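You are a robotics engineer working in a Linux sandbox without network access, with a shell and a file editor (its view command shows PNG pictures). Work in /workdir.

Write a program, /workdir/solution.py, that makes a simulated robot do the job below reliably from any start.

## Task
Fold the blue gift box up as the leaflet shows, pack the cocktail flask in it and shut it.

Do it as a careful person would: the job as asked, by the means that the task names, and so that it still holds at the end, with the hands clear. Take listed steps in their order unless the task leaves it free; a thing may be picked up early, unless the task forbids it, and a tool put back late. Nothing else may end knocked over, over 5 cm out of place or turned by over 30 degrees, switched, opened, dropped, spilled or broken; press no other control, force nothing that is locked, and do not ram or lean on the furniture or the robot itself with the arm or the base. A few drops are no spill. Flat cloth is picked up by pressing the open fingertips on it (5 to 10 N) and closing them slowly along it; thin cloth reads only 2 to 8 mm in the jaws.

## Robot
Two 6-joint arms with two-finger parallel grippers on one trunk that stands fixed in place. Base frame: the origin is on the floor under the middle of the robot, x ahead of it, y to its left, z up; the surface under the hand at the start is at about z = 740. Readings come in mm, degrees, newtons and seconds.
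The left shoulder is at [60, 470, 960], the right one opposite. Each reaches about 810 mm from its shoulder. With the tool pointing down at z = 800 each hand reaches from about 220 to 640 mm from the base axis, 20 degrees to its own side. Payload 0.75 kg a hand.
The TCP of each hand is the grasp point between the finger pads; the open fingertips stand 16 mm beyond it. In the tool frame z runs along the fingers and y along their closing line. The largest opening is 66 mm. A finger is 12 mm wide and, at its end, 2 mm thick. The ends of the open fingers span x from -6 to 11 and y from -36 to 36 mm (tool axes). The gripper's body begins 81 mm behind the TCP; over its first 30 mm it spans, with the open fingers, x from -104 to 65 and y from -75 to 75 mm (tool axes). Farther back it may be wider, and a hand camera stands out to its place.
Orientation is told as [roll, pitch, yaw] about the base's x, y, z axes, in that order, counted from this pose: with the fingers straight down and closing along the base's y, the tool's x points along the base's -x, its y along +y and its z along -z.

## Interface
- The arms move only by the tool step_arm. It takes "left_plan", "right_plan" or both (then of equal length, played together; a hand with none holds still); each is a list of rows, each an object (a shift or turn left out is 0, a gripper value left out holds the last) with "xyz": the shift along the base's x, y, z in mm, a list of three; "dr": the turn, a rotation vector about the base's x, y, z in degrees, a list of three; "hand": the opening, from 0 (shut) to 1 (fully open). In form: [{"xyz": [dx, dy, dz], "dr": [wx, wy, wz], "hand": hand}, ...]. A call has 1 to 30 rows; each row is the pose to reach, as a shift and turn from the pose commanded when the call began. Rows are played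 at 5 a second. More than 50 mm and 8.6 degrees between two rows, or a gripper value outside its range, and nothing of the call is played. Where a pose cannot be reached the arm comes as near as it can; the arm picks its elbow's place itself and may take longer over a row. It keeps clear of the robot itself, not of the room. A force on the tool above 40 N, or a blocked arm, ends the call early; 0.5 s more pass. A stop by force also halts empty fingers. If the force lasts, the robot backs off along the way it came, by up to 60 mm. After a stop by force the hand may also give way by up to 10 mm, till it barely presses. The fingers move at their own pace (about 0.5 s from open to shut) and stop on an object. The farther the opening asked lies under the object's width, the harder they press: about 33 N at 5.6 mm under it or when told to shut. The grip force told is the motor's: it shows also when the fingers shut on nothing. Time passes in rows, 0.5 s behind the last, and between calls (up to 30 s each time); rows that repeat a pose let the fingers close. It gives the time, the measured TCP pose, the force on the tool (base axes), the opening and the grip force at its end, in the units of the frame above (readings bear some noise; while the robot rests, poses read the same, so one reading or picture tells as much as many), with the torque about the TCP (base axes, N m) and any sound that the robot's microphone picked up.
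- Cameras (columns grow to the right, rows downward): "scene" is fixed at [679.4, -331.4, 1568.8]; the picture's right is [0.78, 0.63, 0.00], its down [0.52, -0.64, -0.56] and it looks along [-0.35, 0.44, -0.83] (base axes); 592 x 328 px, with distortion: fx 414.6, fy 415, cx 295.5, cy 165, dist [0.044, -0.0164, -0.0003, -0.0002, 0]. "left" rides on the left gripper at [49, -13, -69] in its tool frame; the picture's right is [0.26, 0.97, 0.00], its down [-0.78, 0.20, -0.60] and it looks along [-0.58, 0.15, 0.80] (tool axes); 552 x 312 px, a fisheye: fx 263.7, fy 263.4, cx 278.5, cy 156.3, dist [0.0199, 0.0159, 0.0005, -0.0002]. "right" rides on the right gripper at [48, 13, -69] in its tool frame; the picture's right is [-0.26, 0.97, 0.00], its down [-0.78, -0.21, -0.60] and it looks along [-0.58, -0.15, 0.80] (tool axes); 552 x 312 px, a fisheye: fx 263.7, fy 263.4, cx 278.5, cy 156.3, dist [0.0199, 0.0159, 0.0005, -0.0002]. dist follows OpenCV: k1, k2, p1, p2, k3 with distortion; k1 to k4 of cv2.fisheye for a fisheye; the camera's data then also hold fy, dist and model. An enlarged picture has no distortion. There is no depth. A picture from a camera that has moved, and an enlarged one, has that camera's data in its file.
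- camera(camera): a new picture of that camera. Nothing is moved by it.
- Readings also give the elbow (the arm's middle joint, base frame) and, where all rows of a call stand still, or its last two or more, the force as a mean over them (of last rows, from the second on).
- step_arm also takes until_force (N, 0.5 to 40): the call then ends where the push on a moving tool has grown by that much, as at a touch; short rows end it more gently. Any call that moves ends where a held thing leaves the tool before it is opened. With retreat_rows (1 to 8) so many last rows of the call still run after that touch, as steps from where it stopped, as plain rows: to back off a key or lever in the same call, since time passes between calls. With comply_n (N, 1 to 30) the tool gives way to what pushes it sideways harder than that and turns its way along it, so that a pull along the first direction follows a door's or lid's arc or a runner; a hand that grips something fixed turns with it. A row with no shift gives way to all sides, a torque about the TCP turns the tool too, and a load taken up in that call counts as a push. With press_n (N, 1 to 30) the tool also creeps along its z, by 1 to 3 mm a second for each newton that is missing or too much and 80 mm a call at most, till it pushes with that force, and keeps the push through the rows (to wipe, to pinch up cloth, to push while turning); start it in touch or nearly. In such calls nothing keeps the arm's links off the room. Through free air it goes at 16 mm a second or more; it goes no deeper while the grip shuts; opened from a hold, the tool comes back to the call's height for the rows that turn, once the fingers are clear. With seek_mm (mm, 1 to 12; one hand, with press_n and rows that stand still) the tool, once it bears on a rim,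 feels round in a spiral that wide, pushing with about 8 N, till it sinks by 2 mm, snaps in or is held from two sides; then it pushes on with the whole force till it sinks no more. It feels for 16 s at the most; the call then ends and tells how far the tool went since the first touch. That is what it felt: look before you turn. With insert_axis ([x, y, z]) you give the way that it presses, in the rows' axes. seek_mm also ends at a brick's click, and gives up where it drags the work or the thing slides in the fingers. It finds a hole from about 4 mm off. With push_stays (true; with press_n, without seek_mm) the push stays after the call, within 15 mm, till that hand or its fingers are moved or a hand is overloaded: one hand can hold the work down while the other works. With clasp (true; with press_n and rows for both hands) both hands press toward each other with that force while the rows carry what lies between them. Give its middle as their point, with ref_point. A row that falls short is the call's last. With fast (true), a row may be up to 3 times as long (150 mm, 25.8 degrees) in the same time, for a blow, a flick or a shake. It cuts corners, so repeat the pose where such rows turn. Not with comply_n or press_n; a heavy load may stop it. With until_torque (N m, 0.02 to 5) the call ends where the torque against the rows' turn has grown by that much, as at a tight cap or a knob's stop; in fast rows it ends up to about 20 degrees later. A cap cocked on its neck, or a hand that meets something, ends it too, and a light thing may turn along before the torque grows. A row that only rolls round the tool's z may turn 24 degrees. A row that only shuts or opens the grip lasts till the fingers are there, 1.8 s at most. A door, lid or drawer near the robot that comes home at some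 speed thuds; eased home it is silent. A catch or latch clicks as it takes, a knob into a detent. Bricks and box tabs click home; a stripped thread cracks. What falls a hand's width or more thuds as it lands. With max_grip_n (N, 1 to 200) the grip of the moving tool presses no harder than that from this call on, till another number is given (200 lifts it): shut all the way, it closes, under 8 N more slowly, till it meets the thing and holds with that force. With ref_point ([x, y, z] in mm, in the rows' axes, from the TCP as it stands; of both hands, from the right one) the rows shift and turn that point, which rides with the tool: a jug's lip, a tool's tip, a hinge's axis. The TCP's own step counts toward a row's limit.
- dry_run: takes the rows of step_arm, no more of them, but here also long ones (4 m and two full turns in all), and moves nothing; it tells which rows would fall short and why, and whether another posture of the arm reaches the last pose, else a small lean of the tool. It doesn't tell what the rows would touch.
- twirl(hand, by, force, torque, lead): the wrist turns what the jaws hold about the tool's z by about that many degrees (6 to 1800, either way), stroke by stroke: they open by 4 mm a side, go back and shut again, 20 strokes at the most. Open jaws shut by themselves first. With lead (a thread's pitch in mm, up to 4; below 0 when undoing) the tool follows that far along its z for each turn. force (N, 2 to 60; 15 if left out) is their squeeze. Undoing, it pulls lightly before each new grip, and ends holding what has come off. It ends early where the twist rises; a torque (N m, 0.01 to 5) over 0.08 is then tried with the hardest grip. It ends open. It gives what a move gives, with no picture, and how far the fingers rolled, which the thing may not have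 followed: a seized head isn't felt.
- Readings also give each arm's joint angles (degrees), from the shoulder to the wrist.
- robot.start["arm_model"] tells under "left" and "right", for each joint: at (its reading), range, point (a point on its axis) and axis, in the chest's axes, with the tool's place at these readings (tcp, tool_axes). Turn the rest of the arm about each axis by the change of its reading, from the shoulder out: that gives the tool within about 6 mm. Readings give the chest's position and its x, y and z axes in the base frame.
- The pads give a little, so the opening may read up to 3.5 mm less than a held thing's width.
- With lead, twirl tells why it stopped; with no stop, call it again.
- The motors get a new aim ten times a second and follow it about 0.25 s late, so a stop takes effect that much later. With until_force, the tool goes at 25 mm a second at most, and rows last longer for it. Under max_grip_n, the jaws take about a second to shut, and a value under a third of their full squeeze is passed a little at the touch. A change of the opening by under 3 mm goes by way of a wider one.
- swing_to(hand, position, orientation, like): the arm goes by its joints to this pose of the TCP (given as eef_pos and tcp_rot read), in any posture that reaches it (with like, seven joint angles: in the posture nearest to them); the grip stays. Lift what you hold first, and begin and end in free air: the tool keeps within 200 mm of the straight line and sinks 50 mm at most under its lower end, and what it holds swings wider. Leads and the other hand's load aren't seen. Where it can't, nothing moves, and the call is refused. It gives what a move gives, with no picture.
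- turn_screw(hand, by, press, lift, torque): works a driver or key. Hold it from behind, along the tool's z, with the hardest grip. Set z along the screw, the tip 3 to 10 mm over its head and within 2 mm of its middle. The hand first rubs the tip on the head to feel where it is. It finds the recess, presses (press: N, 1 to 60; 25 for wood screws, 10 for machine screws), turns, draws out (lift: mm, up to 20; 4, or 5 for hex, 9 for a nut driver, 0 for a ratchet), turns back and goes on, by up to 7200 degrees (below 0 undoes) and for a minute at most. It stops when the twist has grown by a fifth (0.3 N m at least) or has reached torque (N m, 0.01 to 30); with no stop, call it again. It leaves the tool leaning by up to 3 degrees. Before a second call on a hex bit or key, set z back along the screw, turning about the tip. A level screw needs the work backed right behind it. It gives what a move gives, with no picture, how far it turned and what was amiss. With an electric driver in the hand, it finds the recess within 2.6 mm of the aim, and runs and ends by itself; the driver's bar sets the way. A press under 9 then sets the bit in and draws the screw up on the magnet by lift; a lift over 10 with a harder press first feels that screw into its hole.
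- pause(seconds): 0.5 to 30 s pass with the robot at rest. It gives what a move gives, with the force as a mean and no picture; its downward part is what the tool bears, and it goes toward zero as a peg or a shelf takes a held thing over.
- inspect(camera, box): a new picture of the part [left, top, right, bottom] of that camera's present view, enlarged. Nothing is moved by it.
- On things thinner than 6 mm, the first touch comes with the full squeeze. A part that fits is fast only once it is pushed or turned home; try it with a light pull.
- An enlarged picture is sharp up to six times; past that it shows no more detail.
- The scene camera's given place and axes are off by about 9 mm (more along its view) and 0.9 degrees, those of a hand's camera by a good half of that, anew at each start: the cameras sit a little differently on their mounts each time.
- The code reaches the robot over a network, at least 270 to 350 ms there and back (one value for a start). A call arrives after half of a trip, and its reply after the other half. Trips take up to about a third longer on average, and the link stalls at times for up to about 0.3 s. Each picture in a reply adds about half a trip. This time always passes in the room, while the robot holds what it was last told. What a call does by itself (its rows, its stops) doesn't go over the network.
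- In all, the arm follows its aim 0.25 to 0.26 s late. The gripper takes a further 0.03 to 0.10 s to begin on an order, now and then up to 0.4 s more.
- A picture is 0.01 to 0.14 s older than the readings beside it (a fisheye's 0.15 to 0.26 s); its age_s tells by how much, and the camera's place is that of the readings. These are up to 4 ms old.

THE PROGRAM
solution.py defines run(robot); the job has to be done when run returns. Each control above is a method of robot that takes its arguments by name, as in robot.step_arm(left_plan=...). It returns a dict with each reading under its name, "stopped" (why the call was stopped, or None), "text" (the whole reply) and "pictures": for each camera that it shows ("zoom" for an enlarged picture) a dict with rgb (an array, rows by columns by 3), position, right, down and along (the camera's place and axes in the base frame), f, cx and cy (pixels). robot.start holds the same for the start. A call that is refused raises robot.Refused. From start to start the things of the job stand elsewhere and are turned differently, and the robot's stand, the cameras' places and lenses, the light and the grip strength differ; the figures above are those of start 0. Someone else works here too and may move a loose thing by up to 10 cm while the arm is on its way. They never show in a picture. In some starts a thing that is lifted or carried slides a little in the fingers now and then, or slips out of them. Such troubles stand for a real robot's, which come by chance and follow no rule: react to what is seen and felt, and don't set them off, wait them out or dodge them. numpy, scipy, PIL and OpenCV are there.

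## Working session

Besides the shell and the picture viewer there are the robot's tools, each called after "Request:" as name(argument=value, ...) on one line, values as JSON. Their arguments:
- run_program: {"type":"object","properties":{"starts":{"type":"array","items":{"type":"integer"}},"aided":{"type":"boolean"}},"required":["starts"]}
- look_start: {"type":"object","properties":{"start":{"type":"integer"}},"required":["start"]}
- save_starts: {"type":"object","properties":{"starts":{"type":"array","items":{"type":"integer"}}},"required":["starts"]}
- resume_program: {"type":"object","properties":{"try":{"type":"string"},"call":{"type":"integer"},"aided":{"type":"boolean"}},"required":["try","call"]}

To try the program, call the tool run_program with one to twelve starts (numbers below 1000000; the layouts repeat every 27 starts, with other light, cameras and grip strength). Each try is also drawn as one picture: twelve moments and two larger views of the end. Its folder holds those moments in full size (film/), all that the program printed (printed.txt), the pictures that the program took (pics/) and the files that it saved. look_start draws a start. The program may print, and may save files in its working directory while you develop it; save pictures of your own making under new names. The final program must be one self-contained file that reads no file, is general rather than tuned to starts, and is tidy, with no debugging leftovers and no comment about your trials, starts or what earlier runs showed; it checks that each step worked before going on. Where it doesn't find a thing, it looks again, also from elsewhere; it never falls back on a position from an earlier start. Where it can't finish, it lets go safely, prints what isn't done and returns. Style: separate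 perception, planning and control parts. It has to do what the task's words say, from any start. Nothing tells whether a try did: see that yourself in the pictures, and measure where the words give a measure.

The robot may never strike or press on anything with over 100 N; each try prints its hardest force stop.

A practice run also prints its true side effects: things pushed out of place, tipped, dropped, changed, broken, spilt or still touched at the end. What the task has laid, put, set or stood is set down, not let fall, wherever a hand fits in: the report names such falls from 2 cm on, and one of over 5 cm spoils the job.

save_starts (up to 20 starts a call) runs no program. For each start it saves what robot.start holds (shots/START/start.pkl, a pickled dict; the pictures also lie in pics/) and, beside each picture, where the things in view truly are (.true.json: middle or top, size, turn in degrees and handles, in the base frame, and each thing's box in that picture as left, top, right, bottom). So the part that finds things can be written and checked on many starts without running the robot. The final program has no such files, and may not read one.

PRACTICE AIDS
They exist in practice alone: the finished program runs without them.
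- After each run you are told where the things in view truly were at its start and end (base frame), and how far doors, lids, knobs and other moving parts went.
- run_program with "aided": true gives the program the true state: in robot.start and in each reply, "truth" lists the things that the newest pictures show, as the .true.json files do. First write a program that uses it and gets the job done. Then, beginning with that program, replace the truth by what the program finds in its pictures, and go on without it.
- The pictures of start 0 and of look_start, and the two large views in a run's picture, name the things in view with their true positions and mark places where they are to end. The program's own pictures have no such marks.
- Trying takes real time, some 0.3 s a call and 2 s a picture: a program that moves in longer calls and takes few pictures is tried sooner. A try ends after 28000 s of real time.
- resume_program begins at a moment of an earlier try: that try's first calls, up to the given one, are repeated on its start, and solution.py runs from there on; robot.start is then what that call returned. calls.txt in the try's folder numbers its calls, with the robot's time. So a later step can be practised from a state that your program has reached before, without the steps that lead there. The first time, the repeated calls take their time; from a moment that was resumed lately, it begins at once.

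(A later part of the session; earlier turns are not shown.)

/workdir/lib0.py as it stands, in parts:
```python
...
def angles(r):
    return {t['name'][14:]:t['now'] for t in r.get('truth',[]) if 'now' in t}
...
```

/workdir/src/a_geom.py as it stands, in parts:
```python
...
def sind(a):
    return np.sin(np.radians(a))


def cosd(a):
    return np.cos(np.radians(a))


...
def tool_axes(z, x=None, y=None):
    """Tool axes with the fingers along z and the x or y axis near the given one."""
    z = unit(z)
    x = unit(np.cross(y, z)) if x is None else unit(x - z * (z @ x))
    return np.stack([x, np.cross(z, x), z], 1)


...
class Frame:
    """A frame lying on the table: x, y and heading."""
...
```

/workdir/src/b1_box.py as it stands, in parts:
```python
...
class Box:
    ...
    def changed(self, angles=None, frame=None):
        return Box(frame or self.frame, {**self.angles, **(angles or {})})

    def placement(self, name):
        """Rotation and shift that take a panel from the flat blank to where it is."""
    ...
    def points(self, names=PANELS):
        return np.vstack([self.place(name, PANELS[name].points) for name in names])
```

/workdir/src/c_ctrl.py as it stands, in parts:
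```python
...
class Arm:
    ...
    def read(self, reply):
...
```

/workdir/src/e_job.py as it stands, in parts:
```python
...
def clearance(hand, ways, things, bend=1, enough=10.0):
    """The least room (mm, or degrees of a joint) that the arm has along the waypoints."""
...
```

```bash
cd /workdir && cat src/c_ctrl.py src/e_job.py
```

```text
# ----------------------------------------------------------------------------
# Control: arms that follow true fingertip poses in spite of offsets and friction
# ----------------------------------------------------------------------------
FRICTION = np.radians([0.16, 0.78, 0.39, 0.18, 0.18, 0.2])
STIFFNESS = 1000.0 * vec(90, 240, 250, 25, 70, 12)
SAG = np.radians([0.0, -2.25, -1.65, -9.0, -4.0, 0.0]) / 1000.0
ROWS_PER_CALL = 30


class Trouble(Exception):
    """A step did not work."""


class Way:
    """A waypoint: true fingertip pose, finger gap (mm) and the force (N) to push with.

    The force acts at the point `at`. With `rest` the command no longer leads the joints' friction."""

    def __init__(self, tip=None, axes=None, gap=None, push=(0, 0, 0), at=None, rest=False, rows=1):
        self.tip, self.axes, self.gap, self.rest, self.rows = tip, axes, gap, rest, rows
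        self.push = np.r_[push, np.zeros(3) if at is None else np.cross(at - tip, push)]


def rows_between(hand, first, second):
    """How many rows the robot needs from one set of joint angles to another."""
    (a, a_axes), (b, b_axes) = forward(hand, first), forward(hand, second)
    return 1 + int(max(np.linalg.norm(b - a) / 46.0, np.linalg.norm(turn_of(b_axes @ a_axes.T)) / 8.3))


class Arm:
    def __init__(self, hand):
        self.hand = hand
        self.offset = np.zeros(6)
        self.bias = np.zeros(6)
        self.slip = np.zeros(6)
        self.push = np.zeros(6)
        self.q = self.gap = self.command = self.goal = self.q_goal = self.q_command = self.seat = None
        self.sure = False

    def read(self, reply):
        q = np.radians(np.delete(reply[self.hand + "_joint angles"], 2))
        q[[0, 3, 5]] *= -SIDE[self.hand]
        axes = from_rpy(reply[self.hand + "_tcp_rot"])
        self.read_pose = np.asarray(reply[self.hand + "_eef_pos"]) + TIP * axes[:, 2], axes
        tip, model_axes = forward(self.hand, q)
        weight = vec(1, 1, 1, 60, 60, 60)
        error = np.r_[self.read_pose[0] - TIP * axes[:, 2] - tip + TIP * model_axes[:, 2],
                      np.radians(turn_of(axes @ model_axes.T))] * weight
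        jac = jacobian(self.hand, q) * weight[:, None]
        self.q = q + np.linalg.solve(jac.T @ jac + 60.0 ** 2 * np.eye(6), jac.T @ error)
        self.gap = reply[self.hand + "_finger_gap"]
        self.force = np.asarray(reply[self.hand + "_ft_force"])

    @property
    def pose(self):
        return forward(self.hand, self.q + self.offset)

    @property
    def tip(self):
        return self.pose[0]

    @property
    def shape(self):
        return Shape(self.hand, self.q + self.offset, self.gap)

    def restart(self, command=None):
        """Forget the goal, after the robot has set the commanded pose itself."""
        self.sure = command is not None
        self.command = command or self.read_pose
        self.q_command = inverse(self.hand, *self.command, self.q)
        self.goal, self.q_goal = self.pose, self.q.copy()
        self.push = np.zeros(6)
        self.slip = np.clip((self.q_command - self.q - self.sag(self.q)) / FRICTION, -1, 1)

    def sag(self, q):
        jac = jacobian(self.hand, q)
        centre = -125.0 * forward(self.hand, q)[1][:, 2]
        return -SAG * (jac[2] + np.cross(jac[3:].T, centre)[:, 2]) + self.bias

    def joints_for(self, tip, axes, near):
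        q = inverse(self.hand, tip, axes, near + self.offset)
        if q is None or np.any(q - self.offset < JOINT_MIN) or np.any(q - self.offset > JOINT_MAX):
            raise Trouble("the %s arm cannot reach %s" % (self.hand, np.round(tip)))
        return q - self.offset

    def commands(self, rows, free):
        """Joint commands for rows of (tip, axes, gap, push), led by friction, sag and load."""
        out, last, slip = [], self.q if free else self.q_goal, self.slip
        for tip, axes, gap, push, lead, joints in rows:
            q = self.joints_for(tip, axes, last) if joints is None else joints - self.offset
            load = jacobian(self.hand, q).T @ push / STIFFNESS
            slip = lead * np.clip(slip + (q - last) / (0.08 * FRICTION), -1, 1)
            out.append((q + self.sag(q) + load + slip * FRICTION, q, slip, gap))
            last = q
        return out

    def learn(self, q_before):
        """Update the joint bias from a move through free air."""
        lead = self.q_command - self.q - self.sag(self.q)
        moved = (self.q - q_before) * self.slip > np.radians(0.12)
        rest = lead - np.clip(lead, -FRICTION, FRICTION)
        self.bias += np.where(moved, 0.6 * (lead - self.slip * FRICTION), 0.8 * rest)

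    def load(self):
        """Joint torques (N mm) beyond friction that the arm exerts."""
        lead = self.q_command - self.q - self.sag(self.q)
        return (lead - np.clip(lead, -FRICTION, FRICTION)) * STIFFNESS


class Rig:
    """Both arms and the link to the robot."""

    def __init__(self, robot):
        self.robot = robot
        self.arms = {hand: Arm(hand) for hand in HANDS}
        self.sounds = []
        self.take(robot.start)
        for arm in self.arms.values():
            arm.restart()

    def take(self, reply):
        self.reply = reply
        if "left_eef_pos" in reply:
            for arm in self.arms.values():
                arm.read(reply)
        return reply

    def call(self, name, **arguments):
        return self.take(getattr(self.robot, name)(**arguments))

    def swing(self, hand, joints):
        """Go by the joints, through free air, to true joint angles; this also fixes the commanded pose."""
        arm = self.arms[hand]
        q = joints - arm.offset
        command = forward(hand, q + arm.sag(q))
        angles = np.degrees(q)
        angles[[0, 3, 5]] *= -SIDE[hand]
        self.call("swing_to", hand=hand, position=(command[0] - TIP * command[1][:, 2]).tolist(),
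                  orientation=to_rpy(command[1]).tolist(), like=np.insert(angles, 2, 0.0).tolist())
        arm.restart(None if self.reply["stopped"] else command)

    def rows_for(self, paths, step, swivel):
        rows = {hand: [] for hand in paths}
        state = {hand: (*self.arms[hand].goal, None, self.arms[hand].push) for hand in paths}
        for i in range(max(len(path) for path in paths.values())):
            legs, count = {}, 1
            for hand, path in paths.items():
                way, (tip, axes, gap, push) = path[min(i, len(path) - 1)], state[hand]
                state[hand] = (tip if way.tip is None else np.asarray(way.tip, float),
                               axes if way.axes is None else way.axes, way.gap, way.push)
                shift, spin = state[hand][0] - tip, turn_of(state[hand][1] @ axes.T)
                legs[hand] = tip, axes, push, shift, spin, not way.rest
                count = max(count, way.rows if i < len(path) else 1, int(np.ceil(np.linalg.norm(shift) / step - 0.01)),
                            int(np.ceil(np.linalg.norm(spin) / swivel - 0.01)))
            for hand, (tip, axes, push, shift, spin, lead) in legs.items():
                for f in np.arange(1, count + 1) / count:
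                    rows[hand].append((tip + f * shift, turn(f * spin) @ axes, state[hand][2],
                                       push + f * (state[hand][3] - push), lead, None))
        return rows

    def move(self, paths, step=25.0, swivel=5.0, free=(), **options):
        """Run both hands' waypoints together. `free` names the hands that touch nothing."""
        paths = {h: p if isinstance(p, list) else [p] for h, p in paths.items()}
        return self.play(self.rows_for(paths, step, swivel), free, **options)

    def play(self, rows, free, **options):
        """Send rows to the robot; False if it stopped on the way."""
        arms = [self.arms[hand] for hand in rows]
        commands = [arm.commands(rows[arm.hand], arm.hand in free) for arm in arms]
        steps, last = [], [arm.q_command for arm in arms]
        for row in zip(*commands):
            count = max(rows_between(arm.hand, q, c[0]) for arm, q, c in zip(arms, last, row))
            steps += [[(q + (c[0] - q) * k / count, c[3]) for q, c in zip(last, row)] for k in range(1, count + 1)]
            last = [c[0] for c in row]
        before = [c[-2][1] if len(c) > 1 else arm.q for arm, c in zip(arms, commands)]
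        for first in range(0, len(steps), ROWS_PER_CALL):
            part = steps[first:first + ROWS_PER_CALL]
            plans = {arm.hand + "_plan": [self.row(arm, *step[i]) for step in part] for i, arm in enumerate(arms)}
            reply = self.call("step_arm", **plans, **options)
            if reply["stopped"] or "out of reach" in reply["text"]:
                for arm in arms:
                    arm.restart()
                return False
            for arm, (q, _) in zip(arms, part[-1]):
                arm.q_command, arm.command = q, forward(arm.hand, q)
        for arm, path, q_before in zip(arms, commands, before):
            arm.goal, arm.push = rows[arm.hand][-1][:2], rows[arm.hand][-1][3]
            arm.q_goal, arm.slip = path[-1][1:3]
            if arm.hand in free and arm.sure:
                arm.learn(q_before)
        return True

    def insist(self, hand, target, holder=None, times=2, most=10.0):
        """Aim beyond a target by as much as the soft joints of both arms fall short of it."""
        arm, aim = self.arms[hand], self.arms[hand].goal[0]
        for _ in range(times):
            miss = target - arm.tip + (0 if holder is None else (self.arms[holder].tip - self.arms[holder].seat))
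            aim = aim + miss * min(1, most / (np.linalg.norm(miss) + 1e-6))
            self.move({hand: Way(aim, rows=2)})

    def travel(self, hand, way, things, bend=1, **options):
        """Go to a waypoint through free air, round the things and the other arm."""
        arm = self.arms[hand]
        if not arm.sure:
            self.swing(hand, arm.q + arm.offset)
        end = posture(hand, way.tip, way.axes, bend)
        gap = arm.gap if way.gap is None else way.gap
        line = None if end is None else plan_route(hand, arm.q_goal + arm.offset, end, gap,
                                                   self.arms[OTHER[hand]].shape, things)
        if line is None:
            raise Trouble("no free way for the %s arm to %s" % (hand, np.round(way.tip)))
        if line[-1][4] * arm.q[4] < 0:
            straight = [i for i, q in enumerate(line) if abs(abs(q[4]) - BENT_WRIST) < 1e-6]
            self.follow(hand, line[:straight[0] + 1], None, **options)
            self.swing(hand, line[straight[-1]])
            line = line[straight[-1]:]
        self.follow(hand, line, way.gap, **options)

    def follow(self, hand, line, gap, **options):
        rows = [(*forward(hand, q), gap if 3 * i >= len(line) - 1 else None, np.zeros(6), True, q)
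                for i, q in enumerate(line)]
        if not self.play({hand: rows}, [hand], **options):
            raise Trouble("the %s arm was stopped on its way" % hand)

    @staticmethod
    def row(arm, q, gap):
        tip, axes = forward(arm.hand, q)
        shift = tip - TIP * axes[:, 2] - arm.command[0] + TIP * arm.command[1][:, 2]
        row = {"xyz": shift.tolist(), "dr": turn_of(axes @ arm.command[1].T).tolist()}
        if gap is not None:
            row["hand"] = float(np.clip(gap / MAX_GAP, 0, 1))
        return row


# ----------------------------------------------------------------------------
# The job
# ----------------------------------------------------------------------------
def stance(frame, lean_x, lean_y, azimuth):
    """Tool axes for a hand leaning towards the box's X and Y, its camera side towards the azimuth."""
    z = -vec(np.tan(np.radians(lean_x)), np.tan(np.radians(lean_y)), 1)
    return frame.axes @ tool_axes(z, x=vec(cosd(azimuth), sind(azimuth), 0))


def clearance(hand, ways, things, bend=1, enough=10.0):
    """The least room (mm, or degrees of a joint) that the arm has along the waypoints."""
    q, room = posture(hand, ways[0].tip, ways[0].axes, bend), enough
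    for way in ways:
        q = None if q is None else inverse(hand, way.tip, way.axes, q)
        if q is None or joint_room(q) < -3:
            return -99.0
        shape = Shape(hand, q, way.gap or 0)
        body = shape.points[(shape.points - shape.tip) @ shape.axes[:, 2] < -30]
        room = min(room, body[:, 2].min() - TABLE_Z - 3, shape.distance_to_robot() - 10, shape.distance(things),
                   joint_room(q) + 3)
    return room


class Job:
    def __init__(self, robot):
        self.rig = Rig(robot)
        self.arms = self.rig.arms
        self.move = self.rig.move
        self.box = None

    def things(self):
        return self.box.points()

    def raised(self, box=None, without=()):
        points = (box or self.box).points([name for name in PANELS if name not in without])
        return points[points[:, 2] > TABLE_Z + 8]

    def best(self, hand, stances, tips, gap, things):
        """The first of the stances that leaves enough room at all these tips, or else the roomiest."""
        options = [stance(self.box.frame, *s) for s in stances]
        rooms = [clearance(hand, [Way(tip, axes, gap) for tip in tips], things) for axes in options]
        self.note("stance %s %s" % (stances[int(np.argmax(rooms))], np.round(rooms)))
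        return options[int(np.argmax(rooms))]

    def go(self, hand, way, bend=1):
        self.rig.travel(hand, way, self.things(), bend, max_grip_n=200)

    def park(self, hand):
        self.go(hand, Way(vec(300, 290 * SIDE[hand], 930), tool_axes(-UP, x=vec(-1, 0, 0))))

    def back_off(self, hand, distance=60.0, gap=None):
        tip, axes = self.arms[hand].goal
        self.move({hand: [Way(tip), Way(tip + 6 * UP), Way(tip + 6 * UP - distance * axes[:, 2], gap=gap)]})

    def press(self, hand, point, axes, gap, force):
        """Set the fingertips on the card and press."""
        self.go(hand, Way(point + 10 * UP - 60 * axes[:, 2], axes, gap))
        self.move({hand: Way(point + 11 * UP)}, free=[hand])
        self.move({hand: [Way(point + UP), Way(point + UP, push=-force * UP, rest=True, rows=2)]}, step=6)
        self.arms[hand].seat = self.arms[hand].tip

    def hold(self, hand, x, y, stances, force=18.0):
        point = self.box.frame(x, y, CARD)
        self.press(hand, point, self.best(hand, stances, [point], 0, self.raised()), 0, force)

    def slide(self, hand, target, spot, stances, gap=MAX_GAP):
        """Press two fingertips on the card and take the box along to a new place."""
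        start = self.box.frame.params()
        frames = [Frame(*p) for p in np.linspace(start, target.params(), int(abs(target.heading - start[2]) / 8) + 2)]
        ends = [(f, self.raised(self.box.changed(frame=f))) for f in (frames[0], frames[-1])]
        best = max(stances, key=lambda s: min(clearance(hand, [Way(f(*spot, CARD), stance(f, *s), gap)], things)
                                              for f, things in ends))
        self.press(hand, frames[0](*spot, CARD), stance(frames[0], *best), gap, 10)
        self.move({hand: [Way(f(*spot, CARD + 1), stance(f, *best), push=-10 * UP) for f in frames[1:]]}, step=15)
        self.note("slid", hand)
        self.move({hand: Way(push=-3 * UP, rows=3)})
        self.note("eased", hand)
        self.back_off(hand)

    def pinch(self, hand, name, x, roll, squeeze=9.0, tilt=38.0, bend=1):
        """Lift a flat flap: one finger presses before its crease, the other takes its edge up."""
        arm, panel, frame = self.arms[hand], PANELS[name], self.box.frame
        hinge, out = frame(x, panel.hinge[1], 0), frame.dir(panel.outward)
        length = panel.length + 2.5 * (name.endswith("inner wall") and abs(x) < 14)

        def way(lean, along, z, span=MAX_GAP, force=0.0, **more):
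            axes = tool_axes(-out * sind(lean) - UP * cosd(lean), y=out * roll)
            inner = hinge + along * out + z * UP
            return Way(inner + axes[:, 1] * roll * span / 2, axes, push=-force * UP, at=inner, **more)

        inner = length + 4 - MAX_GAP
        self.go(hand, way(3, inner, 66, gap=MAX_GAP), bend)
        self.move({hand: way(3, inner, 22)}, free=[hand])
        self.move({hand: way(3, inner, 7)}, free=[hand])
        self.move({hand: [way(2.3, inner, 4), way(2, inner, 2.5, rest=True),
                          way(2, inner, 2.5, force=24, rest=True, rows=3)]}, step=4)
        self.move({hand: way(2, inner + 1, 2.5, 63, 24, gap=40, rest=True, rows=5)}, max_grip_n=squeeze)
        inner = (arm.tip - arm.pose[1][:, 1] * roll * arm.gap / 2 - hinge) @ out
        for lean in (5, 25, tilt):
            self.move({hand: way(-lean, inner, 3, arm.gap - 0.5, 24 * (1 - lean / 150))}, swivel=2.5)
            if arm.gap < 40:
                break
        self.note("pinched", hand)
        span = arm.gap
        self.move({hand: [way(-lean, inner, 5, span, gap=span + 3.5, rows=2), way(-lean, inner, 14, span, gap=MAX_GAP),
                          way(-lean / 2, inner, 70, span)]}, max_grip_n=200)
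        self.note("let go")

    def fold_wall(self, wall, peak, seconds):
        """Take the wall by its left ear and fold it well past upright, since the crease springs back."""
        hand, ear, name, sx = "left", "left %s ear" % wall, wall + " wall", 1 if wall == "back" else -1
        bend, box = sx, self.box
        turns = (0, 20, 40, 60, 80, 90, 100, 110, 120, 130, 140, 160)
        ears = ((55, 38, 28, 18, 12, -5, -22, -38, -48, -55, -60, -62) if sx > 0 else
                (50, 40, 28, 15, 0, -15, -25, -30, -30, -30, -30, -30))

        def way(angle, back=0.0, below=0.0, ear_angle=None, **more):
            axes, origin = box.changed({name: angle, ear: np.interp(angle, turns, ears) if ear_angle is None
                                        else ear_angle}).placement(ear)
            z = -vec(sx * sind(30), cosd(30), 0)
            tip = vec(sx * 84.5, 103, CARD / 2 - below) - back * z
            return Way(axes @ tip + origin, axes @ tool_axes(z, y=-sx * UP), **more)

        self.go(hand, way(0, 60, 5, gap=56), bend)
        self.move({hand: way(0, 25, 5)}, free=[hand])
        self.move({hand: way(0, 8, 3)}, step=10)
        self.note("in", hand)
        self.move({hand: way(0, 0, 0, gap=0, rows=5)})
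        self.note("gripped", hand)
        self.move({hand: [way(a) for a in np.linspace(0, peak, 28)[1:]] + [way(peak, rest=True)]})
        self.note("peak", hand)
        self.rig.call("pause", seconds=seconds)
        self.note("held", hand)
        loose = 0.6 * ears[-1]
        self.move({hand: [way(a, ear_angle=np.interp(a, (95, peak), (loose, np.interp(peak, turns, ears))))
                          for a in np.linspace(peak, 86, 12)[1:]]})
        self.note("back", hand)
        self.move({hand: [way(86, ear_angle=loose, gap=30, rows=2), way(86, 60, ear_angle=loose)]})
        self.note("off")

    def fold_ear(self, hand, wall, stances, peak=140.0):
        name, box = "%s %s ear" % (hand, wall), self.box
        spot = vec((1 if wall == "back" else -1) * 76.5, SIDE[hand] * 113, -7)

        def tip(angle):
            return box.changed({name: angle}).place(name, spot)

        first, things = box.angles[name] - 25, self.raised(without=[name])
        axes = self.best(hand, stances, [tip(a) for a in (first, 10, 40, 80, peak)], 0, things)
        self.go(hand, Way(tip(first) - 50 * axes[:, 2], axes, 0))
        self.move({hand: Way(tip(first))}, free=[hand])
        self.move({hand: [Way(tip(a)) for a in np.linspace(first, peak, 14)[1:]]})
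        self.note("ear", hand)
        self.rig.insist(hand, tip(peak), OTHER[hand])
        self.move({hand: Way(rest=True, rows=12)})
        self.note("ear", hand)
        self.move({hand: [Way(tip(a)) for a in np.linspace(peak, 50, 6)[1:]] + [Way(tip(50) - 50 * axes[:, 2])]})
        self.note("off")

    def roll_side(self, hand):
        """Raise the side flap, curl it over the ears and squeeze it until its tab is in the slot."""
        things = self.raised(without=[name for name in PANELS if name.startswith(hand) and "wing" not in name])
        plans = [side_plan(self.box, hand, *option) for option in SIDE_OPTIONS]
        rooms = [clearance(hand, [way for _, ways in plan for way in ways], things) for plan in plans]
        self.note("side %s" % np.round(rooms))
        plan = plans[int(np.argmax(rooms))]
        self.go(hand, plan[0][1][0])
        for name, ways in plan[1:]:
            self.move({hand: ways}, step=10, free=[hand] * (name == "near"))
            self.note(name, hand)


SIDE_OPTIONS = [(0, -8, 0), (0, -15, 0), (0, 0, 0), (-10, 0, 0), (10, -25, 180), (12, -30, 180), (5, -20, 180)]


def side_plan(box, hand, x, lean_x, azimuth):
    s, frame = SIDE[hand], box.frame
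    outer, top, inner = (hand + " " + part for part in ("outer wall", "wall top", "inner wall"))

    def on_flap(rise, curl, reach):
        folded = box.changed({outer: rise, top: 0.54 * curl, inner: 0.46 * curl})
        return folded.place(inner, (x, s * (146.1 + reach), -1.5))

    def at(y, z):
        return frame(x, s * y, z)

    def way(point, lean=0, span=0.0, **more):
        axes = frame.axes @ turn((-s * lean, 0, 0)) @ stance(Frame(0, 0, 0), lean_x, 0, azimuth)
        across = axes[:, 1] * np.sign(axes[:, 1] @ frame.dir(0, s, 0))
        return Way(point + across * span / 2, axes, gap=span, **more)

    last = way(at(82, 12), 0, 6, rows=5)
    return [("start", [way(at(212, 50), 40)]),
            ("near", [way(at(202, 10), 40)]),
            ("under", [way(at(172, 8), 40)]),
            ("half", [way(on_flap(a, c, 22), lean) for a, c, lean in
                      ((10, 30, 40), (25, 30, 40), (40, 32, 36), (55, 34, 28))]),
            ("up", [way(on_flap(a, c, 22), lean) for a, c, lean in ((70, 36, 18), (82, 38, 8), (93, 42, 0))]),
            ("over", [way(on_flap(93, 42, 24), 0, span) for span in (15, 30, 45, 58)]
             + [way(on_flap(93, c, 26), 0, 58) for c in (60, 80, 100)]),
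            ("peg", [way(on_flap(93, 120, 28), 0, 58), way(at(56, 37), 0, 40, rows=3)]),
            ("down", [way(at(58, 24), 0, 35), way(at(60, 12), 0, 32)]),
            ("squeezed", [way(at(91 - span, 12), 0, span) for span in (26, 20, 14)]
             + [Way(last.tip, last.axes, 0, rows=5)]),
            ("off", [Way(last.tip, last.axes, 30, rows=3), Way(last.tip - 70 * last.axes[:, 2], last.axes, 30)])]
```

```bash
cd /workdir && cat devtools.py dev.py solution.py mock.py
```

```text
CAL={25:([-0.33,0.92,-0.94,3.01,2.11,-2.1],[-0.95,-0.3,0.15,3.73,-0.64,3.24]),9:([1.22,-0.17,0.11,-4.5,-0.7,2.25],[-1.37,-0.16,-0.67,3.49,2.33,-0.33]),21:([0.62,0.06,0.02,-1.69,0.17,3.87],[0.77,0.01,-0.09,-1.29,-0.48,2.37])}
def setcal(g,s):
    for h,o in zip(HANDS,CAL[s]): g.arms[h].offset=np.radians(o);g.arms[h].restart(g.arms[h].command)
def tangles(r): return {t['name'][14:]:t['now'] for t in r.get('truth',[]) if 'now' in t}
def tbox(r):
    for t in r.get('truth',[]):
        if t['name']=='blue gift box': return t
def tframe(r):
    t=tbox(r);return Frame(*t['centre'][:2],t['yaw']+90)
def short(r):
    t=tbox(r)
    return ' '.join(''.join(w[0] for w in k.split())+'=%.0f'%v for k,v in sorted(tangles(r).items()) if abs(v)>1)+(' box %.0f %.0f %.0f h%.0f t%.0f'%(*t['centre'],t['yaw']+90,t['tilt']) if t else '')
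def log(g,h,B,tag=''):
    a=g.arms[h];L=g.reply
    print(tag,h[0],B.local(a.tip),'e',B.local(a.tip)-B.local(a.goal[0]),'F',(a.force@B.axes).round(),'g%.0f'%a.gap,short(L),*[l for l in L['text'].split('\n') if 'sound' in l or 'heard' in l or 'short' in l],L['stopped'] or '')
def zoom(g,P,size=120):
    c=SCENE[0];d=np.array(P)-c['position'];z=d@c['along'];u=c['cx']+c['f']*(d@c['right'])/z;v=c['cy']+c['f']*(d@c['down'])/z
    w=size/z*c['f'];hh=w*328/592
    u=np.clip(u,w,592-w);v=np.clip(v,hh,328-hh)
    return g.call('inspect',camera='scene',box=[int(u-w),int(v-hh),int(u+w),int(v+hh)])
SCENE=[None]
LOG=[]
def rec(g):
    open('texts.txt','a').write('%s\n'%[l for l in g.reply['text'].split('\n') if not l.startswith(('left_','right_','chest'))][:6])
    for h,a in g.arms.items(): LOG.append(dict(h=h,q=a.q.copy(),qc=a.q_command.copy(),qg=a.q_goal.copy(),F=np.array(g.reply[h+'_ft_force']),T=np.array(g.reply[h+'_torque']),t=g.reply.get('t',0)))
    pickle.dump(LOG,open('log.pkl','wb'))

_move=Rig.play
def _rmove(g,*a,**k):
    r=_move(g,*a,**k)
    if r: rec(g)
    return r
Rig.play=_rmove

MID={'base':(0,0),'back wall':(77,0),'front wall':(-76.8,0),'lid':(152.3,0),'tuck flap':(224.3,0)}
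for _n,_s in SIDE.items():
    for _k,_v in{'back ear':(75.6,107.15),'front ear':(-75.7,107.15),'inner wall':(0,170.9),'lid wing':(153.4,95.25),'outer wall':(0,114.05),'wall top':(0,142.9)}.items(): MID[_n+' '+_k]=(_v[0],_s*_v[1])
KNOWN={}
def tbx(r):
    KNOWN.update(tangles(r));F=tframe(r);T={t['name'][14:] or 'base':t['centre'] for t in r['truth'] if t['name'].startswith('blue') and 'centre' in t}
    b0=Box(Frame(0,0,0),KNOWN);ks=[k for k in T if k in MID]
    a=np.array([b0.place(k,(*MID[k],1.5))[:2] for k in ks]);b=np.array([T[k][:2] for k in ks],float)
    if len(ks)<4: return Box(F,KNOWN)
    th=np.angle(((b-b.mean(0))@[1,1j]*np.conj((a-a.mean(0))@[1,1j])).sum())
    return Box(Frame(*(b.mean(0)-rot_z(th)[:2,:2]@a.mean(0)),np.degrees(th)),KNOWN)
import os
def save(g,name,extra=None):
    pickle.dump(dict(t=g.reply.get('t',0),arms={h:vars(a) for h,a in g.arms.items()},known=KNOWN,extra=extra),open('ck_%s.pkl'%name,'wb'));print('== %s t=%.1f'%(name,g.reply.get('t',0)))
def load(g,run,name):
    d=pickle.load(open(glob.glob('/workdir/runs/%s*/ck_%s.pkl'%(run,name))[0],'rb'));KNOWN.update(d['known'])
    for h,a in g.arms.items(): a.sure=True;vars(a).update(d['arms'][h])
    if type(g.robot).__name__=='Mock': g.robot.restore(g)
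    return d['extra']
def _look(j): j.box=tbx(j.rig.reply)
def _note(j,t,h=None):
    g=j.rig;r=g.reply;F=tbx(r).frame if tbox(r) else j.box.frame;s=''
    if h: A=g.arms[h];s='%s e%s %.1f F%s g%.1f'%(F.local(A.tip),F.local(A.tip)-F.local(A.goal[0]),np.linalg.norm(turn_of(A.pose[1]@A.goal[1].T)),(A.force@F.axes).round(),A.gap);s+=' Q%s'%np.degrees(A.q-A.q_goal).round() if np.abs(A.q-A.q_goal).max()>.1 else ''
    print(t,s,short(r),r['stopped'] or '',*[l for l in r['text'].split('\n') if 'sound' in l or 'heard' in l or 'short' in l])
Job.look=_look;Job.note=_note
def calls(run,name):
    t=pickle.load(open(glob.glob('/workdir/runs/%s*/ck_%s.pkl'%(run,name))[0],'rb'))['t']
    return [l for l in open(glob.glob('/workdir/runs/%s*/calls.txt'%run)[0]) if abs(float(l.split()[1])-t)<.2]
def resume(robot,run,name,st=9):
    j=Job(robot);load(j.rig,run,name);SCENE[0]=pickle.load(open('/workdir/shots/%d/start.pkl'%st,'rb'))['pictures']['scene'];j.look();return j
L,R='left','right'
def expect(j,p,ang={}):
    r=j.rig.robot
    if type(r).__name__=='Mock': r.setbox(p or j.box.frame.params(),ang);j.rig.reply=r.reply()
    j.look()
import sys,pickle,glob
for _f in sorted(glob.glob('/workdir/src/*.py')): exec(compile(open(_f).read(),_f,'exec'))
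np.set_printoptions(suppress=True,precision=1,linewidth=200)
exec(compile(open('/workdir/devtools.py').read(),'/workdir/devtools.py','exec'))
exec(open('/workdir/dev.py').read())
def run(robot):
    j=resume(robot,'038','front');g=j.rig;expect(j,(420,87,-4),{'back wall':76,'front wall':84,'left back ear':-20,'left front ear':-6})
    j.pinch(L,'left inner wall',-20,-1,tilt=55);expect(j,None,{'left inner wall':15,'left wall top':15});save(g,'pinch')
    j.hold(R,0,-115,[(0,-30,a) for a in(-90,180,90)]);j.look()
    j.fold_ear(L,'front',[(lx,ly,a) for lx,ly in((0,15),(-10,25)) for a in(30,90,135,180,-90)]);expect(j,None,{'left front ear':70})
    j.fold_ear(L,'back',[(-7,53,-10)]);expect(j,None,{'left back ear':70})
    j.back_off(R);save(g,'lefts')
    j.hold(R,0,-35,[(lx,ly,a) for lx in(-10,0) for ly in(-30,-40) for a in(0,-90,90,180)]);j.look();save(g,'hold')
    j.roll_side(L);save(g,'side');zoom(g,j.box.frame(0,60,30),130)
# offline kinematic stand-in for the robot: python3 mock.py START [file]
import sys,pickle,json,os,copy,runpy
exec(open('/workdir/dev.py').read())
class Mock:
    class Refused(Exception): pass
    def __init__(s,st,grip=None):
        d='/workdir/shots/%d/'%(st%27);s.start=pickle.load(open(d+'start.pkl','rb'))
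        s.start['truth']=json.load(open(d+'pics/000_scene.true.json'))['things']
        s.a={h:Arm(h) for h in HANDS};s.t=0;s.n=0;s.trace=[]
        for a in s.a.values(): a.read(s.start);a.restart();a.hand_cmd=1
    def reply(s):
        r={'stopped':None,'text':'','t':s.t,'truth':s.start['truth'],'pictures':{}};s.n+=1
        for h,a in s.a.items():
            p,R=forward(h,a.q);q=np.degrees(a.q);q[[0,3,5]]*=-SIDE[h]
            r.update({h+'_eef_pos':p-16*R[:,2],h+'_tcp_rot':to_rpy(R),h+'_joint angles':np.insert(q,2,0),h+'_finger_gap':a.gap,h+'_ft_force':np.zeros(3),h+'_torque':np.zeros(3),h+'_finger_force':0})
        return r
    def go(s,a,p,R,near=None):
        q=inverse(a.hand,p,R,a.q if near is None else near)
        if q is None: print('MOCK: out of reach',a.hand,p);return
        q=q-a.sag(q);a.q=q-np.clip(q-a.q,-FRICTION,FRICTION)
    def step_arm(s,left_plan=None,right_plan=None,**k):
        n=len(left_plan or right_plan);assert n<=30
        last={h:(np.zeros(3),np.eye(3)) for h in HANDS};base={h:s.a[h].command for h in HANDS}
        for i in range(n):
            for h,pl in zip(HANDS,(left_plan,right_plan)):
                if not pl: continue
                a=s.a[h];r=pl[i];d=np.array(r['xyz']);T=turn(r['dr']);m=3 if k.get('fast') else 1
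                if np.linalg.norm(d-last[h][0])>50*m or np.linalg.norm(turn_of(T@last[h][1].T))>8.6*m: raise s.Refused('row too long %s %d'%(h,i))
                last[h]=d,T;R=T@base[h][1];p=base[h][0]-16*base[h][1][:,2]+d+16*R[:,2]
                s.go(a,p,R);a.command=p,R
                if 'hand' in r:a.gap=66*r['hand']
            s.trace.append((s.n,{h:(a.q.copy(),a.gap) for h,a in s.a.items()}))
        s.t+=.2*n+.9;return s.reply()
    def swing_to(s,hand,position,orientation,like):
        a=s.a[hand];R=from_rpy(orientation);p=np.array(position)+16*R[:,2];q=np.radians(np.delete(like,2));q[[0,3,5]]*=-SIDE[hand]
        s.go(a,p,R,q);a.command=p,R;s.t+=2;return s.reply()
    def restore(s,g):
        for h,a in g.arms.items(): vars(s.a[h]).update(copy.deepcopy(vars(a)))
        if os.path.exists('/workdir/tmp/mockbox.txt'): s.setbox(*eval(open('/workdir/tmp/mockbox.txt').read()))
        g.reply=s.reply()
    def setbox(s,p,ang={}):
        s.ang={**getattr(s,'ang',{}),**ang};s.start['truth']=[dict(name='blue gift box',centre=[p[0],p[1],741],yaw=p[2]-90,tilt=0)]+[dict(name='blue gift box '+k,now=v) for k,v in s.ang.items()]
    def pause(s,seconds): s.t+=seconds;return s.reply()
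    def camera(s,camera,**k):
        r=s.reply();r['pictures']={camera:s.start['pictures'][camera],'zoom':s.start['pictures'][camera]};return r
    inspect=camera
if __name__=='__main__':
    st=int(sys.argv[1]);d='/tmp/mock_start%d'%st;os.makedirs(d,exist_ok=True);os.chdir(d)
    m=Mock(st);runpy.run_path(sys.argv[2] if len(sys.argv)>2 else '/workdir/solution.py')['run'](m);print('MOCK done: %d calls %.0f s'%(m.n,m.t))
```

```bash
cd /workdir && ls runs/041_start9 runs/041_start9/film; cat runs/041_start9/printed.txt | tail -60; cat runs/038_start9/printed.txt
```

```text
runs/041_start9:
calls.txt
ck_hold.pkl
ck_lefts.pkl
ck_pinch.pkl
film
film.png
log.pkl
printed.txt
solution.py
texts.txt

runs/041_start9/film:
00_214s.png
01_226s.png
02_226s.png
03_239s.png
04_254s.png
05_254s.png
06_267s.png
07_267s.png
08_283s.png
09_298s.png
10_298s.png
11_313s.png
pinched [-17.7 154.5  24.2] e[ 1.7  4.5 -2.6] 2.3 F[-2.  8. 24.] g48.7 bw=76 fw=84 lbe=-20 lfe=-6 liw=60 lwt=1 rbe=-1 rfe=-1 box 420 86 742 h-4 t0 
let go  bw=76 fw=84 lbe=-20 lfe=-6 liw=27 rfe=-1 box 421 81 742 h-3 t0 
== pinch t=248.1
stance (0, -30, -90) [10. 10. 10.]  bw=76 fw=84 lbe=-20 lfe=-6 liw=27 rfe=-1 box 421 81 742 h-3 t0 
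stance (0, 15, 90) [  4.   7.   6.   3.   7. -99.   2.  -1.   2.   2.]  fw=84 lbe=-20 lfe=-6 liw=27 rbe=-1 rfe=-1 box 421 81 742 h-3 t0 
ear [-30.2 105.   27.9] e[16.3 34.  -1.2] 4.1 F[-13.  22.  12.] g0.0 fw=105 lbe=-20 lfe=43 liw=27 low=-12 lwt=6 rbe=-1 rfe=-1 row=3 rwt=2 box 432 76 746 h-7 t3 
ear [-30.8 103.2  28.6] e[26.  50.6 -0.9] 6.4 F[-8. 24.  5.] g0.0 Q[ 7. -0.  0.  2.  1. -1.] fw=103 lbe=-20 lfe=48 liw=27 low=-12 lwt=6 rbe=-1 rfe=-2 row=3 rwt=2 box 434 75 746 h-8 t3 
off  fw=78 lbe=-20 lfe=73 liw=27 rbe=-1 rfe=-1 rwt=1 box 427 73 741 h-4 t0 
stance (-7, 53, -10) [3.]  fw=78 lbe=-20 lfe=73 liw=27 rbe=-1 rfe=-1 rwt=1 box 427 73 741 h-4 t0 
ear [83.2 85.8 30.9] e[ 2.4 13.8 -0.8] 0.9 F[-6.  4.  4.] g0.0 bw=76 lbe=-20 liw=27 rbe=-1 rfe=-1 box 394 58 741 h7 t0 
ear [84.9 74.6 33.2] e[ 4.3 14.4 -0.5] 1.2 F[ 4. -1. -2.] g0.0 bw=76 lbe=-17 liw=27 rbe=-1 rfe=-1 box 395 53 743 h5 t1 
off  bw=76 fw=78 lbe=-18 liw=27 rbe=-1 rfe=-1 box 394 53 741 h5 t0 
== lefts t=298.5
stance (-10, -30, 90) [  9.  10.  10. -12. -99.   6.   6. -14.   1.  -3.  -3. -19. -99.  -6.  -6. -16.]  bw=76 lbe=-18 liw=27 rbe=-1 rfe=-1 box 394 53 741 h5 t0 
== hold t=307.6
side [-99. -99. -99. -99. -99. -99. -99.]  bw=76 fw=78 lbe=-18 liw=27 rbe=-1 rfe=-1 box 394 53 741 h5 t0 
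near [ -7.8 208.9   6.8] e[-7.9  6.7 -3.2] 1.6 F[-2.  2.  4.] g0.0 bw=76 fw=77 lfe=73 liw=27 rbe=-1 rfe=-1 box 394 53 741 h5 t0 
under [ -4.1 186.4   5.8] e[-0.2 12.8 -2.2] 1.7 F[-6. 12.  8.] g0.0 bw=76 fw=77 lbe=-18 lfe=73 liw=26 rbe=-1 rfe=-1 box 395 51 741 h5 t0 
Traceback (most recent call last):
  File "solution.py", line 10, in run
    j.roll_side(L);save(g,'side');zoom(g,j.box.frame(0,60,30),130)
    ~~~~~~~~~~~^^^
  File "/workdir/src/e_job.py", line 169, in roll_side
    self.move({hand: ways}, step=10, free=[hand] * (name == "near"))
    ~~~~~~~~~^^^^^^^^^^^^^^^^^^^^^^^^^^^^^^^^^^^^^^^^^^^^^^^^^^^^^^^
  File "/workdir/src/c_ctrl.py", line 164, in move
    return self.play(self.rows_for(paths, step, swivel), free, **options)
           ~~~~~~~~~^^^^^^^^^^^^^^^^^^^^^^^^^^^^^^^^^^^^^^^^^^^^^^^^^^^^^
  File "/workdir/devtools.py", line 30, in _rmove
    r=_move(g,*a,**k)
  File "/workdir/src/c_ctrl.py", line 169, in play
    commands = [arm.commands(rows[arm.hand], arm.hand in free) for arm in arms]
                ~~~~~~~~~~~~^^^^^^^^^^^^^^^^^^^^^^^^^^^^^^^^^^
  File "/workdir/src/c_ctrl.py", line 90, in commands
    q = self.joints_for(tip, axes, last) if joints is None else joints - self.offset
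        ~~~~~~~~~~~~~~~^^^^^^^^^^^^^^^^^
  File "/workdir/src/c_ctrl.py", line 83, in joints_for
    raise Trouble("the %s arm cannot reach %s" % (self.hand, np.round(tip)))
<run_path>.Trouble: the left arm cannot reach [382. 175. 812.]
slid [  2.1 186.6   3.2] e[-3.1 -5.9 -0.8] 1.1 F[-12.   0.  17.] g64.7 bw=70 lbe=-17 box 396 96 742 h-16 t0 
eased [  1.8 186.2   3.2] e[ 0.6 -4.  -0.8] 0.9 F[-7.  0.  5.] g65.8 bw=70 lbe=-18 box 399 97 742 h-16 t0 
moved  bw=70 lbe=-18 box 400 98 742 h-16 t0 
slid [ -1.  186.4   3.2] e[-2.  -3.1 -0.8] 0.7 F[ 7. -3.  9.] g65.8 bw=70 lbe=-18 box 400 98 742 h-16 t0 
eased [ -0.9 186.7   3.4] e[-1.9 -2.8 -0.6] 0.3 F[ 1. -1.  3.] g66.1 bw=70 lbe=-18 box 400 98 742 h-16 t0 
moved  bw=70 lbe=-18 box 400 98 742 h-16 t0 
== p2 t=133.6
pinched [-69.1  93.1  22.5] e[ 2.8  1.8 -1. ] 1.7 F[-1.  6. 24.] g51.5 bw=70 lbe=-18 lfe=57 rbe=-1 box 400 99 742 h-16 t0 
let go  bw=70 lbe=-18 lfe=26 box 400 95 742 h-16 t0 
== pinch t=157.7
in [-88.9 103.5  20.4] e[-0.4  0.1  1.7] 0.3 F[-7.  3. 10.] g55.7 bw=70 lbe=-18 lfe=26 rbe=-1 box 400 95 742 h-16 t0 
gripped [-87.2 105.2  21.6] e[ 3.1 -0.1  6.3] 0.9 F[-7.  4. 16.] g2.2 bw=70 lbe=-17 lfe=45 box 396 82 742 h-19 t0 
peak [-27.8 109.2  37.3] e[  2.8 -11.    9.9] 3.0 F[-4.  1.  4.] g2.2 bw=77 fw=140 lbe=-20 lfe=-27 rbe=-1 rfe=-6 box 403 76 742 h-12 t0 
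held [-27.4 109.4  37. ] e[  1.4 -12.6   9.6] 2.8 F[-0.  0.  3.] g2.0 bw=77 fw=140 lbe=-20 lfe=-26 rbe=-1 rfe=-8 box 403 75 742 h-11 t1 
back [-55.5 112.9  37. ] e[ 0.6 -4.6  3. ] 2.1 F[ 2. -1.  3.] g2.0 bw=76 fw=85 lbe=-20 lfe=-8 low=4 rfe=-1 box 419 86 750 h-4 t5 
off  bw=76 fw=84 lbe=-20 lfe=-6 rfe=-1 box 420 87 742 h-4 t0 
== front t=216.4
stance (0, -30, -90) [10. 10. 10.]  bw=76 fw=84 lbe=-20 lfe=-6 rfe=-1 box 420 87 742 h-4 t0 
stance (0, 15, 90) [  8.  10.   7.   4.  10. -99.   5.   1.   6.   5.]  bw=76 fw=84 lbe=-20 lfe=-6 rbe=-1 rfe=-1 box 421 89 742 h-4 t0 
ear [-38.3  88.1  26.6] e[ 0.5 12.4 -2.8] 1.0 F[-2.  6.  1.] g0.0 fw=86 lbe=-20 lfe=96 liw=1 lwt=1 rbe=-1 rfe=-1 box 428 85 742 h-7 t0 
off  bw=76 fw=83 lfe=49 liw=1 lwt=1 rbe=-1 rfe=-1 box 428 85 742 h-7 t0 
stance (-7, 53, -10) [8.]  bw=76 fw=83 lfe=49 liw=1 lwt=1 rbe=-1 rfe=-1 box 428 85 742 h-7 t0 
ear [27.2 76.5 29. ] e[-3.4  0.4 -3.5] 0.5 F[ 3.  2. -0.] g0.0 bw=87 lbe=112 lfe=49 liw=1 low=-1 lwt=1 rbe=-1 rfe=-1 box 428 85 742 h-7 t0 
off  fw=83 lbe=63 lfe=49 liw=1 lwt=1 rbe=-1 rfe=-1 box 428 85 742 h-7 t0 
== lefts t=261.7
stance (0, 30, -90) [7. 6. 7. 6.]  lbe=63 lfe=49 liw=1 lwt=1 rbe=-1 rfe=-1 box 428 85 742 h-7 t0 
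stance (0, -15, -90) [ 8.  9. -9.  4.  9.  4.  6.  2.  7.  6.]  fw=83 lbe=63 lfe=49 liw=1 lwt=1 rbe=-1 rfe=-1 box 427 85 741 h-7 t0 
ear [-30.5 -84.2  31.1] e[ 6.7 -5.7  1.3] 0.6 F[-0. -3. -0.] g0.0 fw=92 lbe=63 lfe=49 liw=1 low=1 lwt=1 rbe=-1 rfe=112 box 434 87 744 h-4 t1 
off  fw=84 lbe=63 lfe=49 liw=1 lwt=1 rbe=-1 rfe=61 box 434 87 741 h-4 t0 
stance (0, -53, 195) [6.]  fw=84 lbe=63 lfe=49 liw=1 lwt=1 rbe=-1 rfe=61 box 434 87 741 h-4 t0 
ear [ 59.  -87.3  31.8] e[ 20.6 -12.    4. ] 2.1 F[-1. -8.  6.] g0.0 bw=93 lbe=63 lfe=49 liw=1 lwt=1 rbe=16 rfe=61 box 427 89 741 h-7 t0 
off  fw=84 lbe=63 lfe=49 liw=1 lwt=1 rbe=12 rfe=61 box 423 90 741 h-9 t0 
== ears t=297.1
```

View /workdir/start0/pics/000_scene.png

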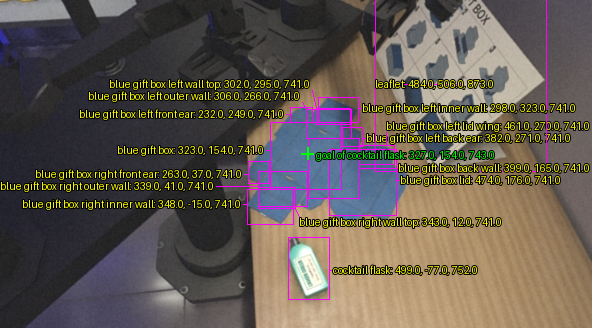

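```bash
cd /workdir && cat tmp/design.py && cat > tmp/d2.py <<'E'
exec(open('/workdir/dev.py').read())
import itertools
def grip_way(box,name,point,z,flip,back=0.0,**more):
    axes,origin=box.placement(name)
    return Way(axes@(vec(*point,CARD/2)-back*z)+origin,axes@tool_axes(z,y=flip*UP),**more)
def ear_ways(box,side,wall,gam,flip,peak=145,r=31,h=26):
    s=SIDE[side];sx=1 if wall=='back' else -1;name='%s %s ear'%(side,wall)
    z=-vec(sx*sind(gam),s*cosd(gam),0);p=(sx*(51.5+h),s*(85+r))
    W=lambda a,**k:grip_way(box.changed({name:a}),name,p,z,flip,**k)
    a0=box.angles[name]
    return name,[W(a0,back=50,gap=36),W(a0,gap=36)]+[W(a,gap=3) for a in np.linspace(a0,peak,9)]+[W(85,gap=20),W(85,back=50,gap=20)]
if __name__=='__main__':
  for side,poses in (('left',[(400,85,0),(380,100,0),(400,60,0),(400,100,20),(380,130,-10)]),('right',[(400,85,0),(400,50,0),(410,50,-15),(380,70,-20),(420,30,0),(380,60,-40)])):
   for P in poses:
    for wall in('front','back'):
      ang={'back wall':82,'front wall':84,'left inner wall':27,'right inner wall':27,side+' '+wall+' ear':-10}
      box=Box(Frame(*P),ang);res=[]
      for hand in HANDS:
        for gam,flip,bend in itertools.product((40,50,60,70,80),(1,-1),(1,-1)):
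            name,ways=ear_ways(box,side,wall,gam,flip)
            pts=box.points([n for n in PANELS if n!=name]);pts=pts[pts[:,2]>748]
            res.append((round(clearance(hand,ways,pts,bend),1),hand[0],gam,flip,bend))
      print(side,P,wall,sorted(res,reverse=True)[:5])
E
python3 tmp/d2.py
```

```text
exec(open('/workdir/dev.py').read())
L,R='left','right'
def stance(F,lx,ly,az): return F.axes@tool_axes(-vec(np.tan(np.radians(lx)),np.tan(np.radians(ly)),1),x=vec(cosd(az),sind(az),0))
def marg(h,tip,axes,gap,pts,other=None,full=False):
    q=posture(h,tip,axes)
    if q is None: return (None,None) if full else -99
    s=Shape(h,q,gap);w=chain(h,q)[1]
    m=dict(table=s.points[s.points@s.axes[:,2]<s.tip@s.axes[:,2]-30,2].min()-745,robot=s.distance_to_robot()-10,box=s.distance(pts),joint=joint_room(q))
    if other is not None: m['arm']=s.distance_to_arm(other)-10
    return (m,s) if full else min(m.values())
def show(h,path,other=None):
    ms=[marg(h,*p,other=other,full=True) for p in path]
    if any(m[0] is None for m in ms): return 'unreachable %s'%[m[0] is None for m in ms]
    q=np.degrees([posture(h,*p[:2]) for p in path])
    return ' '.join('%s=%.0f'%(k,min(m[0][k] for m in ms)) for k in ms[0][0])+' q %s..%s'%(q[0].round(),q[-1].round())
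def search(f,lo,hi,n=500,top=1,seed=0):
    r=np.random.default_rng(seed);lo,hi=np.array(lo,float),np.array(hi,float)
    X=r.uniform(lo,hi,(n,len(lo)));v=np.array([f(*x) for x in X]);out=[]
    for i in np.argsort(-v)[:max(top,3)]:
        x,b=X[i],v[i]
        for k in range(n//4):
            y=np.clip(x+r.normal(0,1,len(x))*(hi-lo)*.08*r.uniform(.1,1),lo,hi);c=f(*y)
            if c>b:x,b=y,c
        out.append((round(b,1),x.round()))
    return sorted(out,key=lambda o:-o[0])[:top]
def but(b,*names): return b.points([n for n in PANELS if n not in names])
def raised(b,*names):
    p=but(b,*names);return p[p[:,2]>748]
left (400, 85, 0) front [(-16.6, 'l', 60, -1, 1), (-20.1, 'l', 80, -1, 1), (-20.6, 'l', 70, -1, 1), (-26.6, 'l', 50, -1, 1), (-99.0, 'r', 80, 1, 1)]
left (400, 85, 0) back [(-3.4, 'l', 40, -1, -1), (-15.4, 'l', 60, -1, 1), (-16.2, 'l', 70, -1, 1), (-17.4, 'l', 80, -1, 1), (-99.0, 'r', 80, 1, 1)]
left (380, 100, 0) front [(-16.6, 'l', 60, -1, 1), (-20.1, 'l', 80, -1, 1), (-20.6, 'l', 70, -1, 1), (-26.6, 'l', 50, -1, 1), (-27.9, 'l', 40, -1, 1)]
left (380, 100, 0) back [(-3.4, 'l', 40, -1, -1), (-15.4, 'l', 60, -1, 1), (-16.2, 'l', 70, -1, 1), (-17.4, 'l', 80, -1, 1), (-99.0, 'r', 80, 1, 1)]
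left (400, 60, 0) front [(-16.6, 'l', 60, -1, 1), (-20.1, 'l', 80, -1, 1), (-20.6, 'l', 70, -1, 1), (-26.6, 'l', 50, -1, 1), (-99.0, 'r', 80, 1, 1)]
left (400, 60, 0) back [(-3.4, 'l', 40, -1, -1), (-15.4, 'l', 60, -1, 1), (-16.2, 'l', 70, -1, 1), (-17.4, 'l', 80, -1, 1), (-99.0, 'r', 80, 1, 1)]
left (400, 100, 20) front [(1.4, 'l', 80, 1, 1), (-99.0, 'r', 80, 1, 1), (-99.0, 'r', 80, 1, -1), (-99.0, 'r', 80, -1, 1), (-99.0, 'r', 80, -1, -1)]
left (400, 100, 20) back [(-3.4, 'l', 40, -1, -1), (-8.0, 'l', 50, -1, -1), (-15.4, 'l', 60, -1, 1), (-16.2, 'l', 70, -1, 1), (-17.4, 'l', 80, -1, 1)]
left (380, 130, -10) front [(-16.6, 'l', 60, -1, 1), (-20.1, 'l', 80, -1, 1), (-20.6, 'l', 70, -1, 1), (-26.6, 'l', 50, -1, 1), (-27.9, 'l', 40, -1, 1)]
left (380, 130, -10) back [(-3.4, 'l', 40, -1, -1), (-15.4, 'l', 60, -1, 1), (-16.2, 'l', 70, -1, 1), (-17.4, 'l', 80, -1, 1), (-99.0, 'r', 80, 1, 1)]
right (400, 85, 0) front [(-99.0, 'r', 80, 1, 1), (-99.0, 'r', 80, 1, -1), (-99.0, 'r', 80, -1, 1), (-99.0, 'r', 80, -1, -1), (-99.0, 'r', 70, 1, 1)]
right (400, 85, 0) back [(-99.0, 'r', 80, 1, 1), (-99.0, 'r', 80, 1, -1), (-99.0, 'r', 80, -1, 1), (-99.0, 'r', 80, -1, -1), (-99.0, 'r', 70, 1, 1)]
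right (400, 50, 0) front [(-20.1, 'r', 80, 1, 1), (-99.0, 'r', 80, 1, -1), (-99.0, 'r', 80, -1, 1), (-99.0, 'r', 80, -1, -1), (-99.0, 'r', 70, 1, 1)]
right (400, 50, 0) back [(-99.0, 'r', 80, 1, 1), (-99.0, 'r', 80, 1, -1), (-99.0, 'r', 80, -1, 1), (-99.0, 'r', 80, -1, -1), (-99.0, 'r', 70, 1, 1)]
right (410, 50, -15) front [(1.4, 'r', 80, -1, 1), (-99.0, 'r', 80, 1, 1), (-99.0, 'r', 80, 1, -1), (-99.0, 'r', 80, -1, -1), (-99.0, 'r', 70, 1, 1)]
right (410, 50, -15) back [(-99.0, 'r', 80, 1, 1), (-99.0, 'r', 80, 1, -1), (-99.0, 'r', 80, -1, 1), (-99.0, 'r', 80, -1, -1), (-99.0, 'r', 70, 1, 1)]
right (380, 70, -20) front [(-13.6, 'r', 80, -1, 1), (-20.1, 'l', 80, 1, 1), (-99.0, 'r', 80, 1, 1), (-99.0, 'r', 80, 1, -1), (-99.0, 'r', 80, -1, -1)]
right (380, 70, -20) back [(-99.0, 'r', 80, 1, 1), (-99.0, 'r', 80, 1, -1), (-99.0, 'r', 80, -1, 1), (-99.0, 'r', 80, -1, -1), (-99.0, 'r', 70, 1, 1)]
right (420, 30, 0) front [(-20.1, 'r', 80, 1, 1), (-99.0, 'r', 80, 1, -1), (-99.0, 'r', 80, -1, 1), (-99.0, 'r', 80, -1, -1), (-99.0, 'r', 70, 1, 1)]
right (420, 30, 0) back [(-99.0, 'r', 80, 1, 1), (-99.0, 'r', 80, 1, -1), (-99.0, 'r', 80, -1, 1), (-99.0, 'r', 80, -1, -1), (-99.0, 'r', 70, 1, 1)]
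right (380, 60, -40) front [(-31.2, 'r', 80, -1, 1), (-37.0, 'l', 80, 1, 1), (-39.5, 'l', 70, 1, 1), (-99.0, 'r', 80, 1, 1), (-99.0, 'r', 80, 1, -1)]
right (380, 60, -40) back [(-17.4, 'r', 80, 1, 1), (-99.0, 'r', 80, 1, -1), (-99.0, 'r', 80, -1, 1), (-99.0, 'r', 80, -1, -1), (-99.0, 'r', 70, 1, 1)]
```

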